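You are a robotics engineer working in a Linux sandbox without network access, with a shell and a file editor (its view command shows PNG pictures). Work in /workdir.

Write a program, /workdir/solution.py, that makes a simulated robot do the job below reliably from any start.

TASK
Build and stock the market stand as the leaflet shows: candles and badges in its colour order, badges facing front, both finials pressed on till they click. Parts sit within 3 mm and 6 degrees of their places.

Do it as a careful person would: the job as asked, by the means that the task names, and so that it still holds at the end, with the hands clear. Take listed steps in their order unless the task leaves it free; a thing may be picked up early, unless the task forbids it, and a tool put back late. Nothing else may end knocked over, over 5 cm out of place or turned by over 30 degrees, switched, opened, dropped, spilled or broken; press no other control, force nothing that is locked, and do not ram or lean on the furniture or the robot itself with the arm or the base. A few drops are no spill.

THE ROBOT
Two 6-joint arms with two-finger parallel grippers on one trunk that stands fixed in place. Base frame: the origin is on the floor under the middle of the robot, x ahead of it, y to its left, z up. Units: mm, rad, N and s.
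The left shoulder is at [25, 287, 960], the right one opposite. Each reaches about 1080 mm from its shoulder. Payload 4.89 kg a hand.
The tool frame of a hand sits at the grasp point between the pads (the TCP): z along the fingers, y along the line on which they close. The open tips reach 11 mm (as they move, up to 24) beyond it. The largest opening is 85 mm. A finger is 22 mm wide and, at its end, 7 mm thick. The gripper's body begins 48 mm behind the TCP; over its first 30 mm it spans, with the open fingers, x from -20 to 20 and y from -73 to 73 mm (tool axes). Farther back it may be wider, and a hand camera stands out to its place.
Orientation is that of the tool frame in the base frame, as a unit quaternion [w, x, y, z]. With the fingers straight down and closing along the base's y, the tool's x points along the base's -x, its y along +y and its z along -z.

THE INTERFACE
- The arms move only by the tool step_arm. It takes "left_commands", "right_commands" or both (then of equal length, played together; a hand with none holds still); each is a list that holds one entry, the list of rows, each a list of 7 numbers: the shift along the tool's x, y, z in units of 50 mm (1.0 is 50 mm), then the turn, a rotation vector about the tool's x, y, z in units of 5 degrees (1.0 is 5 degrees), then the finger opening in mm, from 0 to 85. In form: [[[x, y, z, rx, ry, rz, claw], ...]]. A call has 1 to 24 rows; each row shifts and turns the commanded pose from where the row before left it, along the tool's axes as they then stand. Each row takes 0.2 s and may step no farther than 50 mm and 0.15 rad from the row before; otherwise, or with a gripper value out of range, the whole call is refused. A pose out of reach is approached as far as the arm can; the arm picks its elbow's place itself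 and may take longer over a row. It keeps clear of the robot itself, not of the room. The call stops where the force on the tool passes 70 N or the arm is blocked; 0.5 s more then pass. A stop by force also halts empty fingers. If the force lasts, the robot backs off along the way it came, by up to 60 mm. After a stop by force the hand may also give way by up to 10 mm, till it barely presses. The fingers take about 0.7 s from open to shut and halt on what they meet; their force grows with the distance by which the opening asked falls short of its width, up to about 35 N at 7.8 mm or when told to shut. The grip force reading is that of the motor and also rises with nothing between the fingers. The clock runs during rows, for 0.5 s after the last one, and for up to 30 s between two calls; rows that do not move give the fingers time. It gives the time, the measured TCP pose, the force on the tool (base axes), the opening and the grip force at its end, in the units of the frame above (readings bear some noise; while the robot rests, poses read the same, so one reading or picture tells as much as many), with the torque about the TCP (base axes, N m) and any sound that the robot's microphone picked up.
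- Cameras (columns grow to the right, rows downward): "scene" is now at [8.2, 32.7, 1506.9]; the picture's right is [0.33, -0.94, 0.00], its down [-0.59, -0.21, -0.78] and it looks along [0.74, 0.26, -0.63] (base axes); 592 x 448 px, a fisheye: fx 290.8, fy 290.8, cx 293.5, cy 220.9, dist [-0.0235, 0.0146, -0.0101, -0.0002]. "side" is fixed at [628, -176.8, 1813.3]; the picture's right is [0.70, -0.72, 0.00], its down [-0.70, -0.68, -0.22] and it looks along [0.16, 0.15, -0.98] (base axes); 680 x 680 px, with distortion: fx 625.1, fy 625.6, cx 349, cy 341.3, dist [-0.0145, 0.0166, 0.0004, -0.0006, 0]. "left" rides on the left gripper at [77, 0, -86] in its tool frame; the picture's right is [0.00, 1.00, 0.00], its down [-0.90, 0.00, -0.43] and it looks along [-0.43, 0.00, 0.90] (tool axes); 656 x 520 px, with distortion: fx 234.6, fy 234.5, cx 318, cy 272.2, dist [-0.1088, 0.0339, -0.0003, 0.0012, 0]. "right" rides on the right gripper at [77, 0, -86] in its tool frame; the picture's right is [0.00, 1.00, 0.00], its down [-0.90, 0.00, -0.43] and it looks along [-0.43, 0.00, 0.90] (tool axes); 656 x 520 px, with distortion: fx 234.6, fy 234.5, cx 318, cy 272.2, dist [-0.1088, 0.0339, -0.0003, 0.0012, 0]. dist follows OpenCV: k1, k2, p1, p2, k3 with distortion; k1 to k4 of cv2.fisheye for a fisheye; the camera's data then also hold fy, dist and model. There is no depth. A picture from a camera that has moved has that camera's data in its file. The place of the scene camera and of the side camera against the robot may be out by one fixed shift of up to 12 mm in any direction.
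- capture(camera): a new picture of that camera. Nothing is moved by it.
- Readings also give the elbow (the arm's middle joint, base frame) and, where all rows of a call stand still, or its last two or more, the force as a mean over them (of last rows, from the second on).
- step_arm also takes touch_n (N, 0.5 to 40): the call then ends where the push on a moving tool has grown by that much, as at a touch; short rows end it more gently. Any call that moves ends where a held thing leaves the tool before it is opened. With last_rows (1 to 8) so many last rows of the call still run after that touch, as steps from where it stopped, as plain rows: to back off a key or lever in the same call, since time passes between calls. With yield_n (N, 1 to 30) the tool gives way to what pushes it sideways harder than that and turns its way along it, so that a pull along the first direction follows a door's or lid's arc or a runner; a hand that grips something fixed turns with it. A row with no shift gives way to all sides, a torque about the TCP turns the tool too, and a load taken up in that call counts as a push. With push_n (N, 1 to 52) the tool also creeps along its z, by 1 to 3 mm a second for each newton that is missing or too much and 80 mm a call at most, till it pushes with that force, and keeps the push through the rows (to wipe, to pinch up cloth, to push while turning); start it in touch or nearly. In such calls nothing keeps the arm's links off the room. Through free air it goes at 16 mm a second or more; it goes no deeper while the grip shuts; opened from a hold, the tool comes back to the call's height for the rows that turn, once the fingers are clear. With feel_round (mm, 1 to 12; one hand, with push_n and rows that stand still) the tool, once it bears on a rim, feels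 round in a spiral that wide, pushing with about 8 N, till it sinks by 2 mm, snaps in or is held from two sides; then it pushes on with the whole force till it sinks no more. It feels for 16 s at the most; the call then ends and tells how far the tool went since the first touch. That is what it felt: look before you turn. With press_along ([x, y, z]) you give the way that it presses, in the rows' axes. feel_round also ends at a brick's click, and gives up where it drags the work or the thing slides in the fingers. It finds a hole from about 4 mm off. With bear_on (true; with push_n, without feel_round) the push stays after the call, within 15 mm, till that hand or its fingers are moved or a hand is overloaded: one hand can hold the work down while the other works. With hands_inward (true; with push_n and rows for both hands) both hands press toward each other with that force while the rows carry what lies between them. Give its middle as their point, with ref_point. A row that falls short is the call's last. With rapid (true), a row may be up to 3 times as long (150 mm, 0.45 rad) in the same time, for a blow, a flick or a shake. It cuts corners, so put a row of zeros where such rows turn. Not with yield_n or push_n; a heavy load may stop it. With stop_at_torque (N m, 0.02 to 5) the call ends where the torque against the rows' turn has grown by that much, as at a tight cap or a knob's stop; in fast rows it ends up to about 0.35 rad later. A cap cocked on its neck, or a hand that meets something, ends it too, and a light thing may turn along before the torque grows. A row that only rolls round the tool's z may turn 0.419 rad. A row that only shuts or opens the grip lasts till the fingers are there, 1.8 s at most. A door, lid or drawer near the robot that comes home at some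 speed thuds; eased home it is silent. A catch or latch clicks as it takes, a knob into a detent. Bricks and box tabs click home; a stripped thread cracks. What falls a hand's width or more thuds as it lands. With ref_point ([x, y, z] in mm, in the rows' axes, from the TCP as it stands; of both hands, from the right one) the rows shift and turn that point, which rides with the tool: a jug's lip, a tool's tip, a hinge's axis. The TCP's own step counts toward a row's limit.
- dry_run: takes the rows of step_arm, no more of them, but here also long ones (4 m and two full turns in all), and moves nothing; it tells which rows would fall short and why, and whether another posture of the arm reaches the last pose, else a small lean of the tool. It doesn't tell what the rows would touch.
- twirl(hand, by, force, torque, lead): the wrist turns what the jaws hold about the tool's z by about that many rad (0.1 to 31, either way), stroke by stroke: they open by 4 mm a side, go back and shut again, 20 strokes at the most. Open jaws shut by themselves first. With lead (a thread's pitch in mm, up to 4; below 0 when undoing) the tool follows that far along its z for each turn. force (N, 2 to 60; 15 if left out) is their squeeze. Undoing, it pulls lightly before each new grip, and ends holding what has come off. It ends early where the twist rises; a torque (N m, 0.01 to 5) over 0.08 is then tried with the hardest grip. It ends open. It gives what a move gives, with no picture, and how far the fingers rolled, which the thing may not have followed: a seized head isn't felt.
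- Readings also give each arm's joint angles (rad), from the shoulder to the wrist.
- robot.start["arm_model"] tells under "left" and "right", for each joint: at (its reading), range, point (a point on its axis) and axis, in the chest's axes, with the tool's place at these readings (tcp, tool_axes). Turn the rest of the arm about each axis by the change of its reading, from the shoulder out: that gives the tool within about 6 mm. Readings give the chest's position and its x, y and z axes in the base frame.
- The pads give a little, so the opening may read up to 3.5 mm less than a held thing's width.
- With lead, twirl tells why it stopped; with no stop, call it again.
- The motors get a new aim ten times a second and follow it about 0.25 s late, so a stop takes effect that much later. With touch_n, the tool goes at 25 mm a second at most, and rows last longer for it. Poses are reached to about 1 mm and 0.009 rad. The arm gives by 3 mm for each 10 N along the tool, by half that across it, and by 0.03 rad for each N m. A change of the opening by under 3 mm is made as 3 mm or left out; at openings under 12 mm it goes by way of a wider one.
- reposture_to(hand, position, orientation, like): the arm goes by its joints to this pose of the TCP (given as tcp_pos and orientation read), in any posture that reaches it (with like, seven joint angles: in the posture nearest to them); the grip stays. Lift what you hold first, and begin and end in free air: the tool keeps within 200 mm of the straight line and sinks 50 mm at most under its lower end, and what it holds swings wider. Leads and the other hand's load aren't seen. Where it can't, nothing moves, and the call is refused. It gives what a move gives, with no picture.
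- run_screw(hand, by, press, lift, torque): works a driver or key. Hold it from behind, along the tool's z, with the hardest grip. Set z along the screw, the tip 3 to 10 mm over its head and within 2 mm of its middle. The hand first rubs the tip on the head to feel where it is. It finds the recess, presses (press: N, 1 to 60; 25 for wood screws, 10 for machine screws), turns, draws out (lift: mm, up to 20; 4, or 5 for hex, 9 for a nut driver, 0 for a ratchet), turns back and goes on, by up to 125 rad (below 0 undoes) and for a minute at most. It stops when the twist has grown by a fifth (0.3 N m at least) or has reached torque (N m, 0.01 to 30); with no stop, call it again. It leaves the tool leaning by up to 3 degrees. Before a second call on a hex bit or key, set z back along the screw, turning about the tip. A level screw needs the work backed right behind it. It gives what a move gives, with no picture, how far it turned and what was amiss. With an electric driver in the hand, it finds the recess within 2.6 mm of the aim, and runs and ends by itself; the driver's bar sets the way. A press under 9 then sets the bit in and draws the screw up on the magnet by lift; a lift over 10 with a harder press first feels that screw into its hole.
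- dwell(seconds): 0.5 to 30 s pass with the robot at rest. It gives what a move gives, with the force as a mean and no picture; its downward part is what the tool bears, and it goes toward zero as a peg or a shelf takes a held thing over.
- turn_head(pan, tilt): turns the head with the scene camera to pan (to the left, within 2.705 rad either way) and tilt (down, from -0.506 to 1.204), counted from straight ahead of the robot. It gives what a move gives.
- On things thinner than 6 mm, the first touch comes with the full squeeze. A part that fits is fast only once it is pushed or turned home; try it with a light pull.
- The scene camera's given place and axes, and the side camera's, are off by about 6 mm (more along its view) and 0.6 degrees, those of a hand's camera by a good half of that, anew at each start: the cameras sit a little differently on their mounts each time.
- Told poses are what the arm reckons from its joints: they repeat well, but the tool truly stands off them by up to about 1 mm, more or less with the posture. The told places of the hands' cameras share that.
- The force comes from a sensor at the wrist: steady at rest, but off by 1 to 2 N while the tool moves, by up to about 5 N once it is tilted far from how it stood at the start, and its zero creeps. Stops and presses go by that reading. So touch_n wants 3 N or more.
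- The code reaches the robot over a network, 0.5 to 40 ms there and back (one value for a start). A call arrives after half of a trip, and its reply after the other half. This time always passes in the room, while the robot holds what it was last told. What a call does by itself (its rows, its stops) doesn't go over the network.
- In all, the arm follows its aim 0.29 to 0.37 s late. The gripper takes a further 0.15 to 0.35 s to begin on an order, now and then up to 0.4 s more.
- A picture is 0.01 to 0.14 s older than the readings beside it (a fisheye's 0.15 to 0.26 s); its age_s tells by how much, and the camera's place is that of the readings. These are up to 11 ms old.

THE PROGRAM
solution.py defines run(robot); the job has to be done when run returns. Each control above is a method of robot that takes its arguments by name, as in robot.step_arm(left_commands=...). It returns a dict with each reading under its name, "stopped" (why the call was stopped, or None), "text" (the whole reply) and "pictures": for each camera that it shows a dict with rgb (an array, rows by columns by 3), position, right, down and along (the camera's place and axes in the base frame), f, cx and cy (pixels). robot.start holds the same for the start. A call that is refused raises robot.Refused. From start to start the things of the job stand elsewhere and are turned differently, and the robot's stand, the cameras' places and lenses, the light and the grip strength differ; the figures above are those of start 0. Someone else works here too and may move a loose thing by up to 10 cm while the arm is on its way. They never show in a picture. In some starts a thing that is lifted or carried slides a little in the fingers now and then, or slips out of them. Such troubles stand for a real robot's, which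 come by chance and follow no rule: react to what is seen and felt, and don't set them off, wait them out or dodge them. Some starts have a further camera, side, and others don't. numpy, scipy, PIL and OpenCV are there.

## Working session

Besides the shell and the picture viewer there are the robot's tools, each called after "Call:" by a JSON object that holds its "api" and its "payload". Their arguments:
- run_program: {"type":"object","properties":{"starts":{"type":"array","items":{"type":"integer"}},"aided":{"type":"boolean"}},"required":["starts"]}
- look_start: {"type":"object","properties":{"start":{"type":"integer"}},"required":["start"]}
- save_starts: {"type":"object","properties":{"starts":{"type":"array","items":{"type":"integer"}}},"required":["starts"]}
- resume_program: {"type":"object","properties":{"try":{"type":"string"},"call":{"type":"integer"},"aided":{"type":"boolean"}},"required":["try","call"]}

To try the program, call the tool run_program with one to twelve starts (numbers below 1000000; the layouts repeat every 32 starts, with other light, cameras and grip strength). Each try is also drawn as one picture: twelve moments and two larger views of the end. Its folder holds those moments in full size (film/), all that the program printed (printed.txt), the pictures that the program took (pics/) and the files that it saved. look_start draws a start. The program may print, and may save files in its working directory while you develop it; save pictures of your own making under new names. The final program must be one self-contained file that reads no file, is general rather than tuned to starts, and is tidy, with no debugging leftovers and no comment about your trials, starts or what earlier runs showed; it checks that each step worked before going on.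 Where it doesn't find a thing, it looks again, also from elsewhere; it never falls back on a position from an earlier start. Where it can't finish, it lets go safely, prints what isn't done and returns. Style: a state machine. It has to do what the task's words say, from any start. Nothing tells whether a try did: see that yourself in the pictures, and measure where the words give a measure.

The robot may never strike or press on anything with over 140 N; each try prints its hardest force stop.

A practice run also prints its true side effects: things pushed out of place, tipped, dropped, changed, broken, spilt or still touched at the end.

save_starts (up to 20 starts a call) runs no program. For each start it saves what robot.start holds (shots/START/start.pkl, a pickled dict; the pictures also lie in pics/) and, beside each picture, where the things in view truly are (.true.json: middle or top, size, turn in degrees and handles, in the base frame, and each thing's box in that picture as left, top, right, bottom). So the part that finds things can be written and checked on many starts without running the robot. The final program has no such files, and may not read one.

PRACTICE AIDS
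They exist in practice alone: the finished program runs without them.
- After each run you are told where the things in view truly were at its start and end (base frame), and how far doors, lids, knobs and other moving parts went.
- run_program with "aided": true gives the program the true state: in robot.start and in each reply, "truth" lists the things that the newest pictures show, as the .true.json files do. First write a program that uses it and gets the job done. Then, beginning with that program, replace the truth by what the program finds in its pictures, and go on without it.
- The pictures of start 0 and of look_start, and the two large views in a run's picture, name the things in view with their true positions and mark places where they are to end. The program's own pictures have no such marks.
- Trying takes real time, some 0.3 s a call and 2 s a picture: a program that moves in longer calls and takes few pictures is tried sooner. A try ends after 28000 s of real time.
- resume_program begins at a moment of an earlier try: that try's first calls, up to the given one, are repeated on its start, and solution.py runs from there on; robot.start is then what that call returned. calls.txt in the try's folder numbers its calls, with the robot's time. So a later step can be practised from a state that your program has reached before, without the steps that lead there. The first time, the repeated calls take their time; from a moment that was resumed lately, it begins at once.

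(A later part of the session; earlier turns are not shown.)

```bash
cd /workdir; cat src/e_arm.py; sed -n 260,420p src/f_plan.py
```

```text
# ---------------------------------------------------------------------------
# The arms
# ---------------------------------------------------------------------------

DOWN = turn(EY, 180)            # the tool with its fingers down and its camera on the robot's side
ARM_LENGTH = 817.0              # upper arm and forearm
WRIST_LINK, TOOL_LENGTH = 100.0, 242.0
MAX_STRETCH = ARM_LENGTH - 9.0
MAX_ROLL, MAX_LEAN = 168.0, 70.0
STIFFNESS = 3.3                 # N for each mm that the arm gives
PAD_MIDDLE = np.array([0, 0, 12.0])
WRIST_BOX = np.array([[0, 0, 0, 55, 55, 55]], float)


class Trouble(Exception):
    """A step did not work out."""


def tool_pose(position, yaw=0.0, tilt=0.0, cant=0.0):
    """Tilt swings the fingers away from the camera's side; cant swings them along the closing line."""
    return pose(position) @ turn(EZ, yaw) @ turn((cant, -tilt, 0), 1) @ DOWN


def tool_angles(T):
    upright = T @ DOWN
    swing = unit(np.cross(EZ, upright[:3, 2])) * lean_of(upright)
    yaw = yaw_of(turn(swing, -1) @ upright)
    cant, pitch, _ = carry(turn(EZ, -yaw), swing)
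    return np.array([yaw, -pitch, cant])


def way_out(T, slant):
    """The way along which the open fingers leave a part at the tool pose T: so many degrees off the steepest."""
    up = EZ - T[2, 1] * T[:3, 1]
    return carry(turn(T[:3, 1], slant), unit(up) if np.linalg.norm(up) > 0.7 else -T[:3, 2])


class Hand:
    """One arm with its gripper and camera."""

    def __init__(self, robot, name):
        self.robot, self.name = robot, name
        self.sign = 1.0 if name == "left" else -1.0
        start, model = robot.start, robot.start["arm_model"][name]
        points = np.array(model["point"], float)
        self.shoulder = points[0] + start["chest position"]
        self.offset = float((points[5] - points[0]) @ np.array(model["axis"][1]))
        u, _, vt = np.linalg.svd(np.array(model["tool_axes"], float).T)
        self.told_mount = inverse(pose(start[name + "_tcp_pos"], u @ vt)) @ camera_pose(start["pictures"][name])
        self.mount, self.cast, self.gain = self.told_mount.copy(), None, np.ones(3, np.float32)
        self.claw, self.load, self.skew, self.sounds = 85.0, None, np.eye(4), ""
        self.note(start)
        self.free_force = self.force        # the last reading with nothing touched

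    def note(self, reply):
        w, x, y, z = reply[self.name + "_orientation"]
        self.tool = pose(reply[self.name + "_tcp_pos"], Rotation.from_quat([x, y, z, w]).as_matrix()) @ self.skew
        self.force, self.torque = [np.array(reply[self.name + key], float) for key in ("_force", "_torque")]
        self.opening = float(reply[self.name + "_opening"])
        self.stopped = reply.get("stopped")
        self.sounds += reply.get("heard") or ""

    def posture(self, T):
        """Stretch of the arm, roll of the last joint, and the places of the wrist's joints, for tool poses."""
        x, z = T[..., :3, 0], T[..., :3, 2]
        wrist = T[..., :3, 3] - TOOL_LENGTH * z
        dx, dy = wrist[..., 0] - self.shoulder[0], wrist[..., 1] - self.shoulder[1]
        heading = np.arctan2(dy, dx) - np.arcsin(np.clip(self.offset / np.hypot(dx, dy), -1, 1))
        across = np.stack([-np.sin(heading), np.cos(heading), 0 * heading], -1)
        link = unit(np.cross(z, across))
        knuckle = wrist - WRIST_LINK * link
        forearm_end = knuckle - self.offset * across
        roll = np.degrees(np.arctan2((np.cross(link, x) * z).sum(-1), -(link * x).sum(-1)))
        return np.linalg.norm(forearm_end - self.shoulder, axis=-1), roll, (knuckle, forearm_end)

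    def strain(self, T):
        """How awkward tool poses are for the arm; endless where it cannot reach them."""
        stretch, roll, (knuckle, forearm_end) = self.posture(T)
        lean = np.degrees(np.arccos(np.clip(-T[..., 2, 2], -1, 1)))
        sideways = np.abs((unit(knuckle - forearm_end) * T[..., :3, 2]).sum(-1))
        cost = (np.maximum(stretch - 750, 0) / 45) ** 2 + (np.maximum(np.abs(roll) - 135, 0) / 25) ** 2
        cost = cost + (roll / 250) ** 2 + (np.maximum(lean - 48, 0) / 12) ** 2
        fits = (stretch <= MAX_STRETCH) & (np.abs(roll) <= MAX_ROLL) & (lean <= MAX_LEAN) & (sideways < 0.88)
        return np.where(fits, cost, np.inf)

    def within_reach(self, T):
        """The pose, drawn level toward the shoulder as far as is needed to reach it."""
        for _ in range(8):
            excess = self.posture(T)[0] - MAX_STRETCH
            if excess <= 0:
                break
            T = pose(unit((self.shoulder - T[:3, 3]) * (1, 1, 0)) * (excess + 1.0)) @ T
        return T

    def solids(self, T, opening):
        wrist = [(pose(point), WRIST_BOX) for point in self.posture(T)[2]]
        return [(T, np.vstack([finger_boxes(opening), HAND_BODY]))] + wrist

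    def line(self, A, B, step=45.0):
        """Poses from A to B, turning the way round that the last joint allows."""
        first, last = tool_angles(A), tool_angles(B)
        wanted = self.posture(B)[1] - self.posture(A)[1]
        change = last - first
        change[0] -= 360 * np.round((change[0] - wanted) / 360)
        count = int(max(1, np.ceil(distance(A, B) / step), np.ceil(np.abs(change).sum() / 8.0)))
        poses = [tool_pose(A[:3, 3] + s * (B[:3, 3] - A[:3, 3]), *(first + s * change))
                 for s in np.arange(1, count + 1) / count]
        return [self.within_reach(T) for T in poses[:-1]] + [B]

    def follow(self, poses, **options):
        """Go through the poses; False where the move was stopped."""
        rows, last = [], self.tool
        for T in poses:
            twist = twist_between(last, T)
            count = int(max(1, np.ceil(np.linalg.norm(twist[:3]) / 49), np.ceil(np.linalg.norm(twist[3:]) / 0.145)))
            for i in range(count):
                along = spin(twist[3:] * i / count).T @ twist[:3]
                rows.append([*along / count / 50, *np.degrees(twist[3:]) / count / 5])
            last = T
        for chunk in np.array_split(np.array(rows), -(-len(rows) // 24)):
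            self.send(chunk, **options)
            if self.stopped:
                return False
        return True

    def send(self, rows, **options):
        commands = [[[float(v) for v in row] + [float(self.claw)] for row in rows]]
        self.note(self.robot.step_arm(**{self.name + "_commands": commands}, **options))
        if self.load and (self.opening < 1.0 or "left the tool" in (self.stopped or "")):
            self.let_go()
            raise Trouble("the part slipped out of the fingers")

    def go(self, T, step=45.0, **options):
        return self.follow(self.line(self.tool, T, step), **options)

    def glide(self, offset, step=45.0, **options):
        """Shift the tool without turning it."""
        count = int(np.ceil(max(np.linalg.norm(offset), 0.1) / step))
        return self.follow([pose(np.array(offset) * (i + 1) / count) @ self.tool for i in range(count)], **options)

    def rise(self, height, step=45.0, **options):
        return self.glide((self.within_reach(shift(z=height) @ self.tool) - self.tool)[:3, 3], step, **options)

    def press(self, force):
        """Push straight down."""
        self.send(np.zeros((3, 6)), push_n=force, press_along=[float(v) for v in -self.tool[2, :3]])

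    def ease(self):
        """Rise till the hand no longer presses on what is under it, which it would otherwise drag along."""
        pressed = self.force[2] - self.free_force[2]
        if pressed > 3:
            self.rise(pressed / STIFFNESS)

    def bears(self):
        """Whether something under the hand has stopped it or holds it up."""
        return bool(self.stopped) or self.force[2] > self.free_force[2] + 2.2

    def grip(self, opening):
        self.claw = opening
        self.send(np.zeros((1, 6)))

    def take(self, thing, held):
        """From now on the thing rides with the tool, at the pose held, and slides about the pads if at all."""
        closing = np.abs(held[1, :3])
        thing.lay(held, np.r_[1.5 - 1.1 * closing, 0.4 + 1.6 * closing])
        self.load, thing.holder, thing.home = thing, self, held
        thing.pivot = carry(inverse(held), PAD_MIDDLE)

    def let_go(self):
        self.load.lay(self.load.world())
        self.load = None

    def look(self):
        return View(self, self.robot.capture(camera=self.name)["pictures"][self.name], self.opening)

    def trust(self, view):
        """Take the tool to be where a fitted view, just taken, has it."""
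        self.skew = inverse(view.told_tool) @ view.tool
        self.tool = view.tool


    return hand, tools[options[hand][1]]


def plan_push(base, hands, things):
    """The hand and the pose, in the base's axes, with which the shut fingers hold the lower shelf back; or None."""
    tips, pushes, costs = [(x, y, finger_reach(0)) for x in (-11, 11) for y in (-7, 7)], [], []
    for yaw, tilt in itertools.product(range(-45, 46, 15), (0, 10, 20)):
        T = tool_pose((0, 0, 0), 90 + yaw, tilt)
        pushes.append(pose(SHELF_FRONT - max(carry(T, tips), key=lambda corner: corner[1])) @ T)
        costs.append((yaw / 30) ** 2 + ((tilt - 10) / 20) ** 2)
    tools, waits = base.pose @ pushes, base.pose @ STANDOFF @ pushes
    obstacles = obstacles_of([thing for thing in things if thing.kind != "candle shelf"])
    options = {hand: roomiest(hand, tools, costs + np.maximum(hand.strain(tools), hand.strain(waits)), 0, obstacles)
               for hand in hands}
    hand = min(options, key=options.get)
    return (hand, pushes[options[hand][1]]) if options[hand][0] < np.inf else None


def plan_reading(badge, samples, things):
    """The hand and the pose with the best view of a standing badge's front, given a sample of each hand's views."""
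    face, obstacles, options = badge.world() @ PRINTS["badge"][0][0], obstacles_of(things), []
    flower, others = carry(face, 8 * PETALS), [thing.solid() for thing in things if thing is not badge]
    for aside, up, away in itertools.product((0, -25, 25), (30, 40, 50), (110, 140, 180, 220)):
        eye = carry(face @ turn(EY, aside) @ turn(EX, -up), away * EZ)
        if not hidden(eye, flower, others, 1.0, 1.0).any():
            for sample, yaw, tilt in itertools.product(samples, range(-150, 151, 30), (-20, 0, 20, 40)):
                T = tool_pose(eye, yaw, tilt) @ pose(-sample.hand.mount[:3, 3])
                blur = away / (unit(eye - face[:3, 3]) @ face[:3, 2])
                options.append((blur + 10 * sample.hand.strain(np.array([T, shift(z=80) @ T])).max(), sample, T))
    return next(((sample.hand, T) for cost, sample, T in sorted(options, key=lambda option: option[0])
                 if cost < np.inf and sample.moved_to(T).shows(flower).all() and is_clear(sample.hand, T, obstacles)),
                None)


def ways_clear(part, hands, obstacles, area):
    """For each level way along which a part is free to go, its roomiest shift and some others: cost and shift."""
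    (T, boxes), (middles, axes, halves), handling = part.solid(), obstacles, HANDLING[part.kind]
    rising = middles[:, 2] + (np.abs(axes[..., 2]) * halves).sum(1) > floor_of(part) + 4
    grips = handling.grips_at(T)[::3]
    tools = T @ np.array([grip.pose for grip in grips]).reshape(-1, 4, 4)
    for way in compass(16):
        rooms, options = [], []
        for drag in np.arange(0, 73, 6.0)[:, None] * way:
            rooms.append(gaps([(pose(drag) @ T, boxes)], obstacles)[rising])
            on_table = all(low + 50 < at < high - 50 for at, (low, high) in zip(part.middle() + drag, area))
            if (rooms[-1] < np.minimum(rooms[0], 0) - 2).any() or (len(rooms) > 1 and not on_table):
                break
            if len(rooms) > 2:
                stretch = min(hand.posture(tool_pose(part.middle() + drag))[0] for hand in hands)
                cost = ((FAR - rooms[-1]) ** 2).sum() / 200 + max(stretch - MAX_STRETCH, 0) / 8
                options.append((cost + np.linalg.norm(drag) / 40, drag))
        best = min(range(len(options)), key=lambda i: options[i][0], default=0)
        for cost, drag in options[best::-5] + options[best + 4::4]:
            picks = [grip.cost + strain + crowding(hand, tool, grip.opening, obstacles) for hand in hands
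                     for grip, tool, strain in zip(grips, pose(drag) @ tools, hand.strain(pose(drag) @ tools))
                     if strain < np.inf]
            yield cost + min(picks + [30]), drag


def strokes(part, drag, hand):
    """Ways for the shut fingers to shift a part along drag: cost, first and last pose, and whether they roll it.

    They push its middle or an end, and may come more upright as they go, like a rake; or they roll it by its top.
    """
    body, middle, size = box_set([part.solid()]), part.middle(), np.ptp(part.shape.corners, axis=0)
    heading, to_end = np.degrees(np.arctan2(drag[1], drag[0])), 0.35 * size.max() * part.world()[:2, size.argmax()]
    heights, sweep = [floor_of(part) + 2.8] + [middle[2] + 1] * bool(part.shape.rounds), pose(drag + 5 * unit(drag))
    for end, height, yaw, tilt in itertools.product((0, -1, 1), heights, range(0, 360, 45), range(-48, 49, 12)):
        first, raised = [shift(z=PAD_WIDTH / 2 * np.sin(np.radians(abs(lean))))
                         @ fingers_at((*middle[:2] + end * to_end, height), heading + yaw, lean)
                         for lean in (tilt, tilt / 2)]
        if hand.strain(first) == np.inf:
            continue
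        while gaps([(pose(2 * unit(drag)) @ first, finger_boxes(0))], body).min() < 0.5:
            first, raised = pose(-2 * unit(drag)) @ first, pose(-2 * unit(drag)) @ raised
        cost = (tilt / 30) ** 2 + yaw % 90 / 15 + (height > middle[2]) + 4 * abs(end)
        yield cost, first, sweep @ first, False
        yield cost + 1, first, sweep @ raised, False
    for yaw in (0, 180) if part.shape.rounds else ():
        first = pose(-7 * unit(drag)) @ fingers_at((*middle[:2], top_of([part])), heading + yaw, 0)
        yield 9, first, pose(36 * unit(drag)) @ first, True


def plan_nudge(part, hands, things, area, whim):
    """The hand and the stroke that get a part to a better place, or None.

    The larger the whim, the more the choice of the way is left to chance.
    """
    obstacles, chance = obstacles_of(things, but=part), np.random.default_rng(whim)
    ways = [(cost + 3 * whim * chance.random(), drag) for cost, drag in ways_clear(part, hands, obstacles, area)]
    for _, drag in sorted(ways, key=lambda option: option[0]):
        best, least = None, np.inf
        for hand in hands:
            for cost, first, last, rolls in strokes(part, drag, hand):
                cost += hand.strain(np.array([shift(z=25) @ first, first, last])).max()
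                if cost < least and crowding(hand, first, 0, obstacles) < np.inf:
                    path = [shift(z=25) @ first, first] + hand.line(first, last, 25)
                    cost += max(crowding(hand, tool, 0, obstacles) for tool in path)
                    if cost < least:
                        best, least = (hand, first, last, rolls), cost
        if best:
            return best
    return None


def effort(bases, demands, hands, things):
    """For each of some poses of the base, what it costs to bring the demanded parts to their places on it."""
    total = np.zeros(len(bases))
    for part, place in demands:
        handling, least = HANDLING[part.kind], np.full(len(bases), 8.0)
        obstacles = obstacles_of(things, but=part)
        for hand, grip in itertools.product(hands, handling.grips):
            pick = roomiest(hand, *handling.strains(hand, part.world(), grip.pose), grip.opening, obstacles)[0]
            if np.isfinite(pick):
                seat = handling.strains(hand, (bases @ place)[:, None], grip.pose)[1].min(1)
                least = np.minimum(least, grip.cost + pick + seat)
        total += least + least ** 2 / 3
    return total


def slide_path(A, B):
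    """Poses of a thing that slides on the table from A to B."""
    change = (yaw_of(B) - yaw_of(A) + 180) % 360 - 180
    steps = np.linspace(0, 1, 2 + int(distance(A, B) / 10 + abs(change) / 3))
    return np.array([pose(s * (B[:3, 3] - A[:3, 3])) @ A @ turn(EZ, s * change) for s in steps])


def wrench_on(path, end):
    """How hard the table's friction twists the grip at x = end along a slide, as a share of the most it can."""
    spread = 140.0              # of the friction round the middle of the base
    x, y, _, _, _, yaw = np.array([twist_between(A, B) for A, B in zip(path, path[1:])]).T
    twist = np.abs(spread ** 2 * yaw - end * y) / np.sqrt(x ** 2 + y ** 2 + (spread * yaw) ** 2 + 1e-9)
    return twist.max() / np.hypot(spread, end)


def plan_slide(base, demands, hands, things, room_at):
    """A plan and a goal for drawing the base to where the work is easiest; None where it is best left."""
    here, handling = base.world(), HANDLING["base"]
    rim = np.c_[base.shape.rows[:, :3], np.ones(len(base.shape.rows))][::3]

    def room(poses):
        return room_at((poses @ rim.T).transpose(0, 2, 1)).min(1)

    moves = np.array(list(itertools.product(range(-240, 41, 20), range(-140, 141, 20), range(-120, 121, 10))), float)
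    goals = np.array([shift(x, y) @ here @ turn(EZ, yaw) for x, y, yaw in moves])
    moves, goals = moves[room(goals) > 6], goals[room(goals) > 6]
    efforts = effort(np.r_[[here], goals], demands, hands, things)
    best, least = None, efforts[0]
    costs = (efforts[1:] + np.maximum(24 - room(goals), 0) / 12
             + 4.0 + np.hypot(*moves[:, :2].T) / 120 + np.abs(moves[:, 2]) / 50)
    obstacles = obstacles_of([thing for thing in things if base not in thing.lineage()])
    for i in np.argsort(costs):
        if costs[i] >= least:
            break
        path = slide_path(here, goals[i])
        squeeze = (np.maximum(4 - room(path).min(), 0) / 8) ** 2
        wrench = {end: 5 * wrench_on(path, 140 * end) ** 4 for end in (-1, 1)}
        for hand, grip in itertools.product(hands, handling.grips):
            cost = grip.cost + costs[i] + squeeze + wrench[np.sign(grip.pose[0, 3])]
            cost += handling.strains(hand, path[:, None], grip.pose)[1].max()
            if cost < least:
```

```bash
cd /workdir; grep -n "HAND_BODY\|def finger_boxes\|CAMERA" -A6 src/b_shapes.py | head -80; grep -n "^def \|^class " src/c_fit.py src/d_find.py; grep -n "def has_tipped" -A22 src/*.py | cut -d- -f3-; grep -n "def is_missing" -A14 src/*.py | cut -d- -f3-; grep -n "def is_at" -A14 src/*.py | cut -d- -f3-
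```

```text
137:def finger_boxes(opening):
138-    """Middle and half size, in the tool's axes, of boxes that enclose the fingers."""
139-    inner, tip = opening / 2, finger_reach(opening)
140-    shape = Shape()
141-    for side in (-1, 1):
142-        shape.box((-11, side * inner, tip - 38), (11, side * (inner + 7.5), tip))
143-        shape.box((-13.5, side * (inner + 5), tip - 42), (13.5, side * (inner + 14), tip - 5))
--
150:HAND_BODY = np.array(Shape().box((-20, -73, -80), (20, 73, -48)).box((-42, -48, -290), (42, 48, -78))
151-                     .box((20, -32, -130), (102, 32, -70)).boxes)
152-
153-
154-# ---------------------------------------------------------------------------
155-# The kit. A part's origin is the middle of its foot; the fingers close along its y.
156-# ---------------------------------------------------------------------------
src/c_fit.py:36:def hsv_of(rgb):
src/c_fit.py:41:def is_colour(rgb, name):
src/c_fit.py:48:def likeness(rgb, name):
src/c_fit.py:55:def colour_cast(colours):
src/c_fit.py:62:def balanced(rgb, gain):
src/c_fit.py:70:def level_grid(xs, ys, cell, z):
src/c_fit.py:75:def camera_pose(picture):
src/c_fit.py:80:class View:
src/c_fit.py:160:def hidden(eye, points, solids, grow, slack):
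src/c_fit.py:176:def screens(view, thing, others):
src/c_fit.py:183:def visible_edges(view, thing, others):
src/c_fit.py:210:class Match:
src/c_fit.py:251:def matches_of(views, things, others, reach):
src/c_fit.py:256:def outline_errors(views, things, others):
src/c_fit.py:261:def agreement(views, things, others):
src/c_fit.py:266:def merit(views, things, others):
src/c_fit.py:270:def presence(views, thing, others, unseen=0.0, shade=None):
src/c_fit.py:283:def is_missing(views, thing, others):
src/c_fit.py:287:def fit(views, free, others, reaches=(6, 3, 2), calibrate=False):
src/c_fit.py:334:def refit(views, lead, starts, spread, others, reaches):
src/d_find.py:24:class ColourMap:
src/d_find.py:91:def best_order(table, colours):
src/d_find.py:98:class Figure:
src/d_find.py:148:def around(point, reach):
src/d_find.py:152:def track(views, root, things):
src/d_find.py:161:def track_load(views, part, things, resting=False):
src/d_find.py:178:def has_tipped(views, part, things):
src/d_find.py:185:def seek_on_rack(views, part, things):
src/d_find.py:195:def seek_moved(views, root, things):
src/d_find.py:206:class Stain:
src/d_find.py:241:def poses_by_colour(views, part, things, table, area):
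src/d_find.py:284:def poses_by_flowers(views, sign, things, table):
src/d_find.py:303:def turned_over(part, T, turns):
src/d_find.py:308:def on_its_head(part, T):
src/d_find.py:312:def levelled(part, T):
src/d_find.py:323:def likely_poses(views, part, things, table, area):
src/d_find.py:341:def faces_rightly(views, badge):
src/d_find.py:350:def is_upside_down(views, part):
src/d_find.py:362:def is_plausible(views, part, things):
src/d_find.py:372:def best_fit(views, part, starts, last, things):
src/d_find.py:388:def seek_part(views, part, last, things, table, area):
src/d_find.py:178:def has_tipped(views, part, things):
    """Whether the views show that a round part leans in its seat; its pose is then brought up to date."""
    starts = [part.home @ turn(axis, 11) for axis in compass(10)]
    return (agreement(views, [part], things) < 0.6 and refit(views, part, starts, ANYHOW, things, (8, 5, 3, 2))
            and lean_of(part.world()) > 4)


def seek_on_rack(views, part, things):
    """Where the edges do not bear out the place of a shelf or the sign, try the next likeliest ones."""
    if agreement(views, [part], things) < 0.9:
        colours = ColourMap(views, [thing for thing in things if thing is not part])
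        stances = shift(z=RACK_Z), shift(z=RACK_Z - 8)
        places = [T for stance in stances for _, T in colours.places(part.shape.marks, stance, HALF_TURN, 5)]
        refit(views, part, places, ON_RACK, things, (12, 8, 4, 2))
        refit(views, part, [part.pose @ shift(x) for x in (-30, -15, 15, 30)], ON_RACK, things, (12, 8, 4, 2))


def seek_moved(views, root, things):
    """Fit the base or the tray, with what it carries, from the likeliest places near where it was."""
    group = [thing for thing in things if root in thing.lineage()]
    marks = [(carry(inverse(root.pose) @ thing.world(), point), colour, weight)
             for thing in group for point, colour, weight in thing.shape.marks]
    others = [thing for thing in things if thing not in group]
src/c_fit.py:283:def is_missing(views, thing, others):
    return presence(views, thing, others, unseen=1.0) < 0.3


def fit(views, free, others, reaches=(6, 3, 2), calibrate=False):
    """Move things until their edges lie on those of the pictures.

    free maps each thing to the spread that its pose may have: mm along and degrees about its
    own axes. With calibrate the cameras' mounts move too.
    """
    hands = list(dict.fromkeys(view.hand for view in views)) if calibrate else []
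    owners = {**free, **dict.fromkeys(views, POSE_SPREAD), **dict.fromkeys(hands, MOUNT_SPREAD)}
    column = {owner: slice(6 * i, 6 * i + 6) for i, owner in enumerate(owners)}
    spread = np.array([np.repeat(values, 6 // len(values)) for values in owners.values()], float)
    stiffness = 1 / np.maximum(np.c_[spread[:, :3], np.radians(spread[:, 3:])].ravel(), 1e-6) ** 2
src/f_plan.py:448:def is_at(part, T):
    turned = min(angle(T @ other, part.world()) for other in HANDLING[part.kind].turns)
    top = shift(z=part.shape.corners[:, 2].max())
    return distance(T, part.world()) < 3 and distance(T @ top, part.world() @ top) < 9 and turned < 9


def floor_of(part):
    return carry(part.world(), part.shape.corners)[:, 2].min()


def rest(part, things):
    """Take a loose part to rest on the table, or on a thing under it, where it very nearly does so."""
    part.pose = levelled(part, part.pose)
    middle, floor = part.middle(), floor_of(part)
    under = [thing for thing in things if thing is not part
```

```bash
cd /workdir; sed -n 1,34p src/c_fit.py; sed -n 75,360p src/c_fit.py; sed -n 148,183p src/d_find.py; sed -n 303,410p src/d_find.py
```

```text
# ---------------------------------------------------------------------------
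# Pictures, and fitting shapes to their edges
# ---------------------------------------------------------------------------

EDGE_NOISE = 0.8                # pixels; generous, as neighbouring samples err together
MOUNT_SPREAD = (4.0, 0.45)      # mm and degrees by which a camera may sit off its told place
POSE_SPREAD = (0.5, 0.1)        # the same for the pose that a picture was taken from

TABLE_COLOUR = np.array([163.0, 168.0, 161.0])      # what the table top is balanced to
BURNT = 245                                         # a channel that reads more may be brighter than it reads

# Colour: hue range in degrees, saturation range, brightness range.
COLOURS = {
    "wood": ((20, 70), (0.09, 0.62), (90, 999)),
    "cream": ((-180, 180), (0.0, 0.45), (110, 999)),
    "white": ((-180, 180), (0.0, 0.135), (196, 999)),
    "grey": ((-180, 180), (0.0, 0.11), (50, 215)),
    "dark": ((-180, 180), (0.0, 1.0), (0, 150)),
    "reddish": ((-45, 12), (0.22, 1.0), (60, 999)),
    "greenish": ((90, 200), (0.14, 1.0), (30, 999)),
    "brown": ((5, 34), (0.25, 0.9), (18, 190)),
    "amber": ((16, 40), (0.45, 1.0), (70, 999)),
    "vivid amber": ((14, 40), (0.37, 1.0), (120, 999)),
    "teal": ((162, 198), (0.33, 1.0), (35, 999)),
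    "pink": ((-72, -10), (0.06, 0.7), (70, 999)),
    "red": ((-14, 11), (0.45, 1.0), (45, 999)),
    "orange": ((14, 40), (0.55, 1.0), (60, 999)),
    "yellow": ((40, 64), (0.5, 1.0), (70, 999)),
    "green": ((95, 156), (0.3, 1.0), (25, 999)),
    "blue": ((204, 240), (0.4, 1.0), (30, 999)),
    "purple": ((250, 296), (0.3, 1.0), (30, 999)),
}
LEAST_CHROMA = {"vivid amber": 91}      # saturation times brightness; wood has less, both lit and shaded

def camera_pose(picture):
    u, _, vt = np.linalg.svd(np.array([picture["right"], picture["down"], picture["along"]], float).T)
    return pose(picture["position"], u @ vt)


class View:
    """A hand camera's picture with the pose that it was taken from."""

    def __init__(self, hand, picture, opening):
        self.hand, self.opening = hand, opening
        self.rgb = np.asarray(picture["rgb"], np.float32)
        self.told_tool = camera_pose(picture) @ inverse(hand.told_mount)
        self.focal = np.array([picture["f"], picture.get("fy", picture["f"])], float)
        self.centre = np.array([picture["cx"], picture["cy"]], float)
        self.dist = np.r_[picture.get("dist", []), np.zeros(5)][:5]
        self.wobble = np.zeros(6)
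        self.balance()

    def balance(self):
        """Even out exposure and colour cast by the grey of the table top."""
        hand, points = self.hand, level_grid((620, 1060), (-520, 560), 10.0, TABLE_Z).reshape(-1, 3)
        seen = self.colours(self.pixels(points[self.shows(points)]))
        seen = seen[seen.max(1) < BURNT]
        if hand.cast is None:
            hand.cast = colour_cast(seen)
        even = seen / hand.cast
        grey = seen[(even.min(1) > 0.78 * even.max(1)) & (even[:, 1] > even[:, 0] - 8)]
        if len(grey) > 300:
            hand.gain = (TABLE_COLOUR / np.median(grey, 0)).astype(np.float32)
        self.rgb = balanced(self.rgb, hand.gain)

    @property
    def eye(self):
        return nudged(self.told_tool @ self.hand.mount, self.wobble)

    @property
    def tool(self):
        return self.eye @ inverse(self.hand.mount)

    def lens(self, local):
        """Pixels of points given in the camera's axes."""
        k1, k2, p1, p2, k3 = self.dist
        depth = np.maximum(local[..., 2], 1.0)
        x, y = local[..., 0] / depth, local[..., 1] / depth
        r2 = np.minimum(x * x + y * y, 3.5)
        radial = 1 + r2 * (k1 + r2 * (k2 + r2 * k3))
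        bent = np.stack([x * radial + 2 * p1 * x * y + p2 * (r2 + 2 * x * x),
                         y * radial + p1 * (r2 + 2 * y * y) + 2 * p2 * x * y], -1)
        return np.clip(bent, -9, 9) * self.focal + self.centre

    def pixels(self, points):
        return self.lens(carry(inverse(self.eye), points))

    def inside(self, uv, margin=6):
        height, width = self.rgb.shape[:2]
        return ((uv[..., 0] > margin) & (uv[..., 0] < width - 1 - margin)
                & (uv[..., 1] > margin) & (uv[..., 1] < height - 1 - margin))

    def shows(self, points):
        """Which points are in the picture and not behind the gripper."""
        gripper = np.vstack([finger_boxes(self.opening), PALM])
        shown = self.inside(self.pixels(points))
        shown[shown] = ~hidden(self.eye[:3, 3], points[shown], [(self.tool, gripper)], 1.0, 2.0)
        return shown

    def moved_to(self, tool):
        """A stand-in for the view that the camera would have with the tool there."""
        view = copy.copy(self)
        view.told_tool, view.wobble = tool, np.zeros(6)
        return view

    def coverage(self, thing):
        """How much of a thing is in sight, and how large."""
        points = carry(thing.world(), thing.shape.rows[::3, :3])
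        return (self.shows(points) / np.linalg.norm(points - self.eye[:3, 3], axis=1) ** 0.5).sum()

    def colours(self, uv):
        flat = uv.reshape(-1, 2).astype(np.float32)
        padded = np.zeros((-(-max(len(flat), 1) // 512) * 512, 2), np.float32)
        padded[:len(flat)] = flat
        out = cv2.remap(self.rgb, padded.reshape(-1, 512, 2), None, cv2.INTER_LINEAR,
                        borderMode=cv2.BORDER_REPLICATE)
        return out.reshape(-1, 3)[:len(flat)].reshape(*uv.shape[:-1], 3)


def hidden(eye, points, solids, grow, slack):
    """Which points are hidden from eye by the solids, each a pose with its boxes."""
    blocked = np.zeros(len(points), bool)
    for T, boxes in solids:
        back = inverse(T)
        start = carry(back, eye)
        ray = carry(back, points) - start
        length = np.linalg.norm(ray, axis=1)
        ray = np.where(np.abs(ray) < 1e-6, 1e-6, ray)[:, None]
        half = np.maximum(boxes[:, 3:] + grow, 0.05)
        a, b = (boxes[:, :3] - half - start) / ray, (boxes[:, :3] + half - start) / ray
        enter, leave = np.minimum(a, b).max(2), np.maximum(a, b).min(2)
        blocked |= ((enter < leave) & (leave > 0) & (enter < (1 - slack / length)[:, None])).any(1)
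    return blocked


def screens(view, thing, others):
    """The solids that may hide a thing: the other things, and the other hand if that holds it."""
    hand = thing.holder
    return ([other.solid(view) for other in others if other is not thing]
            + (hand.solids(hand.tool, hand.opening) if hand and hand is not view.hand else []))


def visible_edges(view, thing, others):
    """A thing's edge samples that the view shows: rows, pixels, outward normals, creases and trust."""
    T, eye = thing.world(view), view.eye[:3, 3]
    local_eye = carry(inverse(T), eye)
    rows = thing.shape.edges_from(local_eye)
    sight = unit(local_eye - rows[:, :3])
    shows_a, shows_b = (sight * rows[:, 6:9]).sum(1) > 0.03, (sight * rows[:, 13:16]).sum(1) > 0.03
    keep = np.choose(rows[:, 20].astype(int), [shows_a | shows_b, shows_a ^ shows_b, shows_a, shows_a])
    keep &= view.shows(carry(T, rows[:, :3]))
    rows, shows_a, shows_b = rows[keep], shows_a[keep], shows_b[keep]
    world = carry(T, rows[:, :3])
    uv = view.pixels(world)
    along = view.pixels(carry(T, rows[:, :3] + rows[:, 3:6])) - uv
    normal = unit(along[:, ::-1] * (1, -1))
    width_a, width_b = [((view.pixels(carry(T, rows[:, :3] + rows[:, i:i + 3] * rows[:, i + 3:i + 4])) - uv)
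                         * normal).sum(1) for i in (9, 16)]
    normal *= -np.sign(np.where(shows_a, width_a, width_b))[:, None]
    narrow = (shows_a & (np.abs(width_a) < 2.2)) | (shows_b & (np.abs(width_b) < 2.2) & (rows[:, 20] == OUTLINE))
    narrow &= rows[:, 20] != BEND
    crease = shows_a & shows_b & (rows[:, 20] == OUTLINE)
    keep = (np.linalg.norm(along, axis=1) > 0.25) & ~(narrow & crease)
    keep &= ~hidden(eye, world, [(T, thing.shape.cores)], -0.4, 1.2)
    keep &= ~hidden(eye, world, screens(view, thing, others), 0.3, 3.0)
    trust = np.where(narrow, 0.4, 1.0) * np.where(crease, 0.6, 1.0)
    return rows[keep], uv[keep], normal[keep], crease[keep], trust[keep]


class Match:
    """For each of a thing's edge samples in a view, the edges within reach pixels that could be it."""

    def __init__(self, view, thing, others, reach):
        self.view, self.thing = view, thing
        rows, uv, self.normal, self.crease, trust = visible_edges(view, thing, others)
        self.points, kind = rows[:, :3], rows[:, 20]
        if len(rows) == 0:
            return
        across = np.arange(-reach - 3, reach + 3.1, 0.5)
        tangent = self.normal[:, ::-1] * (1, -1)
        grid = (uv[:, None, None] + across[None, :, None, None] * self.normal[:, None, None]
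                + np.array([-1.5, -0.5, 0.5, 1.5])[None, None, :, None] * tangent[:, None, None])
        profile = view.colours(grid).mean(2)
        slope = 2 * gaussian_filter1d(profile, 1.3, axis=1, order=1, mode="nearest")
        strength = np.linalg.norm(slope, axis=2)
        own = is_colour(profile, thing.colour)
        if (kind == PAINT).any():
            own = np.where((kind == PAINT)[:, None], is_colour(profile, "red"), own | is_colour(profile, "red"))
        here, before, after = strength[:, 6:-6], strength[:, 5:-7], strength[:, 7:-5]
        good = (here > before) & (here >= after) & (here > 4.0)
        good &= (kind != RIM)[:, None] | (slope[:, 6:-6].sum(2) < 0)
        # Light thrown up from below tints a held part and a candle's flank, so their colour counts for less.
        tinted = thing.holder or (thing.kind == "candle" and not thing.parent)
        score = good * here * np.where(own[:, 3:-9] | own[:, 1:-11], 1.0, 0.25 if tinted else 0.0)
        score = np.where(score > 0.3 * score.max(1, keepdims=True), score, 0.0)
        offset = across[6:-6] + 0.25 * (before - after) / np.minimum(before + after - 2 * here, -1e-6)
        best = np.argsort(-score, 1)[:, :3]
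        score = np.take_along_axis(score, best, 1)
        self.found = ((uv * self.normal).sum(1)[:, None]
                      + np.where(score > 0, np.take_along_axis(offset, best, 1), 1e3))
        self.trust = trust[:, None] * np.minimum(score / 15.0, 1.0)

    def errors(self):
        """Pixels from each sample to its nearest candidate, their weights, and the samples in the camera's axes."""
        local = carry(inverse(self.view.eye) @ self.thing.world(self.view), self.points)
        errors = self.found - (self.view.lens(local) * self.normal).sum(1)[:, None]
        nearest = np.abs(errors).argmin(1)[:, None]
        return np.take_along_axis(errors, nearest, 1)[:, 0], np.take_along_axis(self.trust, nearest, 1)[:, 0], local


def matches_of(views, things, others, reach):
    found = [Match(view, thing, others, reach) for view in views for thing in things]
    return [match for match in found if len(match.points)]


def outline_errors(views, things, others):
    """Pixels from each of the things' outline samples in sight to an edge of the pictures."""
    return np.abs([error for m in matches_of(views, things, others, 2) for error in m.errors()[0][~m.crease]])


def agreement(views, things, others):
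    errors = outline_errors(views, things, others)
    return (errors < 1.2).sum() / max(len(errors), 10)


def merit(views, things, others):
    return np.maximum(1 - (outline_errors(views, things, others) / 1.3) ** 2, -0.5).sum()


def presence(views, thing, others, unseen=0.0, shade=None):
    """The share of a thing's body that has its colour, or this shade, where the views show it other than edge-on."""
    coloured = in_sight = 0.0
    for view in views:
        points = carry(thing.world(view), thing.shape.body)
        uv = view.pixels(points)
        if np.linalg.eigvalsh(np.cov(uv.T))[0] > 1.5:
            seen = view.shows(points) & ~hidden(view.eye[:3, 3], points, screens(view, thing, others), 0.0, 1.0)
            in_sight += seen.mean()
            coloured += (seen & is_colour(view.colours(uv), shade or thing.colour)).mean()
    return coloured / in_sight if in_sight > 0.1 else unseen


def is_missing(views, thing, others):
    return presence(views, thing, others, unseen=1.0) < 0.3


def fit(views, free, others, reaches=(6, 3, 2), calibrate=False):
    """Move things until their edges lie on those of the pictures.

    free maps each thing to the spread that its pose may have: mm along and degrees about its
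    own axes. With calibrate the cameras' mounts move too.
    """
    hands = list(dict.fromkeys(view.hand for view in views)) if calibrate else []
    owners = {**free, **dict.fromkeys(views, POSE_SPREAD), **dict.fromkeys(hands, MOUNT_SPREAD)}
    column = {owner: slice(6 * i, 6 * i + 6) for i, owner in enumerate(owners)}
    spread = np.array([np.repeat(values, 6 // len(values)) for values in owners.values()], float)
    stiffness = 1 / np.maximum(np.c_[spread[:, :3], np.radians(spread[:, 3:])].ravel(), 1e-6) ** 2
    start = {thing: (thing.pose if thing.home is None else thing.home) @ pose(thing.pivot) for thing in free}

    for reach in reaches:
        matches = matches_of(views, free, others, reach)
        for cutoff in np.geomspace(reach + 1.0, max(1.2, reach / 3), 4):
            drift = np.concatenate([twist_between(start[t], t.pose @ pose(t.pivot)) for t in free]
                                   + [v.wobble for v in views] + [twist_between(h.told_mount, h.mount) for h in hands])
            H, g = np.diag(stiffness), -stiffness * drift
            for match in matches:
                view = match.view
                error, weight, local = match.errors()
                weight = weight * np.maximum(1 - (error / cutoff) ** 2, 0) ** 2 / EDGE_NOISE ** 2
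                uv = view.lens(local)
                slope = np.stack([((view.lens(local + 0.05 * e) - uv) * match.normal).sum(1) / 0.05
                                  for e in np.eye(3)], 1)
                blocks = {}
                for thing in match.thing.lineage():
                    if thing in free:
                        frame = inverse(view.eye) @ thing.world(view) @ pose(thing.pivot)
                        own = slope @ frame[:3, :3]
                        blocks[thing] = np.c_[own, np.cross(carry(inverse(frame), local), own)]
                if match.thing.holder is not view.hand:
                    for owner in (view, view.hand) if calibrate else (view,):
                        blocks[owner] = -np.c_[slope, np.cross(local, slope)]
                J, used = np.hstack(list(blocks.values())), np.r_[tuple(column[owner] for owner in blocks)]
                H[np.ix_(used, used)] += J.T @ (J * weight[:, None])
                g[used] += J.T @ (weight * np.clip(error, -50, 50))
            step = np.linalg.solve(H, g)
            for thing in free:
                thing.pose = nudged(thing.pose @ pose(thing.pivot), step[column[thing]]) @ pose(-thing.pivot)
            for view in views:
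                view.wobble = view.wobble + step[column[view]]
            for hand in hands:
                hand.mount = nudged(hand.mount, step[column[hand]])


def refit(views, lead, starts, spread, others, reaches):
    """Fit a thing, with what it carries, from other starting poses; it takes the best if that is clearly better."""
    group = [thing for thing in others if lead in thing.lineage()]
    free = {**{thing: thing.play for thing in group}, lead: spread}

    def state():
        return [thing.pose for thing in group], [view.wobble for view in views], lead.home

    def restore(poses, wobbles, home):
        lead.home = home
        for thing, T in zip(group, poses):
            thing.pose = T
        for view, wobble in zip(views, wobbles):
            view.wobble = wobble

    first = best = state()
    most = merit(views, group, others)
    most += 4 + 0.1 * abs(most)
    for start in starts:
        restore(first[0], [np.zeros(6)] * len(views), None)
        lead.pose = start
        fit(views, free, others, reaches)
        lead.home = None if first[2] is None else lead.pose
        score = merit(views, group, others)
        if score > most:
            best, most = state(), score
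    restore(*best)
def around(point, reach):
    return (point[0] - reach, point[0] + reach), (point[1] - reach, point[1] + reach)


def track(views, root, things):
    """Bring a thing and what it carries up to date; the share of their edges that the views bear out."""
    group = [thing for thing in things if root in thing.lineage()]
    fit(views, {thing: thing.play for thing in group}, things, (5, 3, 2))
    if agreement(views, group, things) < 0.75:
        refit(views, root, [root.pose], 3 * np.array(root.play), things, (16, 10, 6, 3, 2))
    return agreement(views, group, things)


def track_load(views, part, things, resting=False):
    """Bring the pose of a part in the fingers up to date. Unless it is resting, it may have slid and swung far.

    The hand's own camera sees it edge-on, so a slide shows clearly only on a wide part, or in a second view.
    """
    spread = part.play
    if len(views) > 1:
        spread = np.where(part.play > 1, 4, 1) * part.play
    fit(views, {part: spread}, things, (5, 3, 2))
    telling = len(views) > 1 or np.ptp(part.shape.corners[:, 0]) > 100
    if telling and not resting and agreement(views[-1:], [part], things) < 0.8:
        down = unit(-views[0].tool[2, :3] * (1, 0, 1))
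        starts = [pose(PAD_MIDDLE + slid * down) @ turn(EY, swung) @ pose(-PAD_MIDDLE) @ part.home
                  for slid in (0, 7, 14, 22, -6) for swung in (0, -7, 7, -15, 15, -26, 26)]
        refit(views, part, starts, 2 * part.play, things, (8, 4, 2))


def has_tipped(views, part, things):
    """Whether the views show that a round part leans in its seat; its pose is then brought up to date."""
    starts = [part.home @ turn(axis, 11) for axis in compass(10)]
    return (agreement(views, [part], things) < 0.6 and refit(views, part, starts, ANYHOW, things, (8, 5, 3, 2))
            and lean_of(part.world()) > 4)

def turned_over(part, T, turns):
    """A part's poses after each of the turns about its middle."""
    return [T @ pose(part.shape.middle) @ each @ pose(-part.shape.middle) for each in turns]


def on_its_head(part, T):
    return turned_over(part, T, [turn(EY, 180)])[0]


def levelled(part, T):
    """A part's pose, set square on the ground where it very nearly is so; a round part gets a level y."""
    if part.shape.rounds:
        T = T @ turn(EZ, np.degrees(np.arctan2(-T[2, 1], -T[2, 0])))
    up = T[2, :3]
    swing = np.cross(np.eye(3)[np.abs(up).argmax()] * np.sign(up[np.abs(up).argmax()]), up)
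    if np.linalg.norm(swing) * np.ptp(part.shape.corners, axis=0).max() > (4 if part.kind == "finial" else 3):
        return T
    return turned_over(part, T, [pose(axes=spin(swing))])[0]


def likely_poses(views, part, things, table, area):
    """Where a lost part may be: where its colour is, straight under where it was, or shifted on the level."""
    middle, places = pose(part.shape.middle), []
    for T in poses_by_colour(views, part, things, table, area):
        if all(distance(T @ middle, other @ middle) > 6 or abs(T[:3, 2] @ other[:3, 2]) < 0.97 for other in places):
            places.append(T)
    flips = [np.eye(4)] + [turn(axis, 180) for axis in np.eye(3)[:1 if part.shape.rounds else 3]]
    starts = [start for T in places[:3] for start in turned_over(part, T, flips)]
    starts += [at_height(part.world(), z) for z in (TABLE_Z + 3, RACK_Z)]
    if part.kind == "sign" and views:
        starts += [part.world()] + poses_by_flowers(views, part, things, table)
    if part.shape.marks:
        colours = ColourMap(views, [thing for thing in things if thing is not part], area)
        yaws = [0] if part.shape.rounds else HALF_TURN
        starts += [T for z in (TABLE_Z, RACK_Z) for _, T in colours.places(part.shape.marks, shift(z=z), yaws, 2)]
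    return starts


def faces_rightly(views, badge):
    """Whether the views from behind a badge show its colour in its middle, and those from the front its button."""
    ring, score = carry(badge.world() @ shift(0, -2, 28.5) @ turn(EX, 90), 10.5 * np.array(compass(12))), 0.0
    for view in views:
        coloured = is_colour(view.colours(view.pixels(ring)), badge.colour)
        score += unit(view.eye[:3, 3] - ring[0]) @ badge.world()[:3, 1] * (view.shows(ring) @ (coloured - 0.5))
    return score > 0


def is_upside_down(views, part):
    """Whether the print on a part shows that its top is where its pose has its foot."""
    faces, *spots = PRINTS.get(part.kind, ([],))
    shifts, lead = level_grid((-4, 4.1), (-4, 4.1), 0.4, 0.0).reshape(-1, 1, 3), 0.0
    for view, face, way in itertools.product(views, [part.world() @ face for face in faces], (1, -1)):
        if unit((view.eye - face)[:3, 3]) @ face[:3, 2] > 0.45 and view.shows(carry(face, np.vstack(spots))).all():
            inked, bare = [view.colours(view.pixels(carry(face, shifts + way * each))).min(2).mean(1) for each in spots]
            lead += way * ((bare - inked) / (bare + inked + 1)).max()
    log("print", round(float(lead), 2), quiet=not faces)  #dev
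    return lead < -0.04 * np.sqrt(len(views))


def is_plausible(views, part, things):
    """Whether the views bear out a loose part's pose; a tall one does not stand on its tip."""
    if part.kind in ("candle", "post") and lean_of(part.pose) > 150:
        return False
    if part.colour == "cream":          # paper and glare are cream too, so edges have to tell
        return presence(views, part, things) > 0.5 and agreement(views, [part], things) > 0.7
    return (presence(views, part, things, shade=TELLING.get(part.colour)) > 0.5
            and agreement(views, [part], things) > 0.38 and (part.kind != "badge" or faces_rightly(views, part)))


def best_fit(views, part, starts, last, things):
    """The best pose that a loose part's fit reaches from the starts; None where the views bear out none."""
    found = []
    for start in starts:
        part.lay(start)
        for view in views:
            view.wobble = np.zeros(6)
        fit(views, {part: (4, 4, 4, 20, 20, 1) if part.kind == "finial" else ANYHOW}, things, (8, 5, 3, 2))
        # Of two poses that look alike, the likelier has turned over less and has its foot nearer to the old place.
        doubt = lean_of(inverse(last) @ part.pose) / 30 + np.hypot(*(part.pose - last)[:2, 3]) / 25
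        log("  seek", part.middle(), part.pose[:3, 2], part.pose[:3, 1], edge_count(views, [part], things), round(merit(views, [part], things)), round(presence(views, part, things), 2), round(doubt, 1), quiet=True)  #dev
        if is_plausible(views, part, things):
            found.append((merit(views, [part], things) - doubt, part.pose))
    return max(found, key=lambda one: one[0])[1] if found else None


def seek_part(views, part, last, things, table, area):
    """Find a part, last known at the pose last, however it lies in an area of the table; False where it is not seen."""
    T = best_fit(views, part, likely_poses(views, part, things, table, area), last, things)
    if T is not None and part.kind in LOOK_ALIKES:
        T = best_fit(views, part, turned_over(part, T, [np.eye(4)] + LOOK_ALIKES[part.kind]), last, things)
    part.lay(last if T is None else T, LOOSE)
    if T is not None and is_upside_down(views, part):
        part.pose = on_its_head(part, T)
    return T is not None
```

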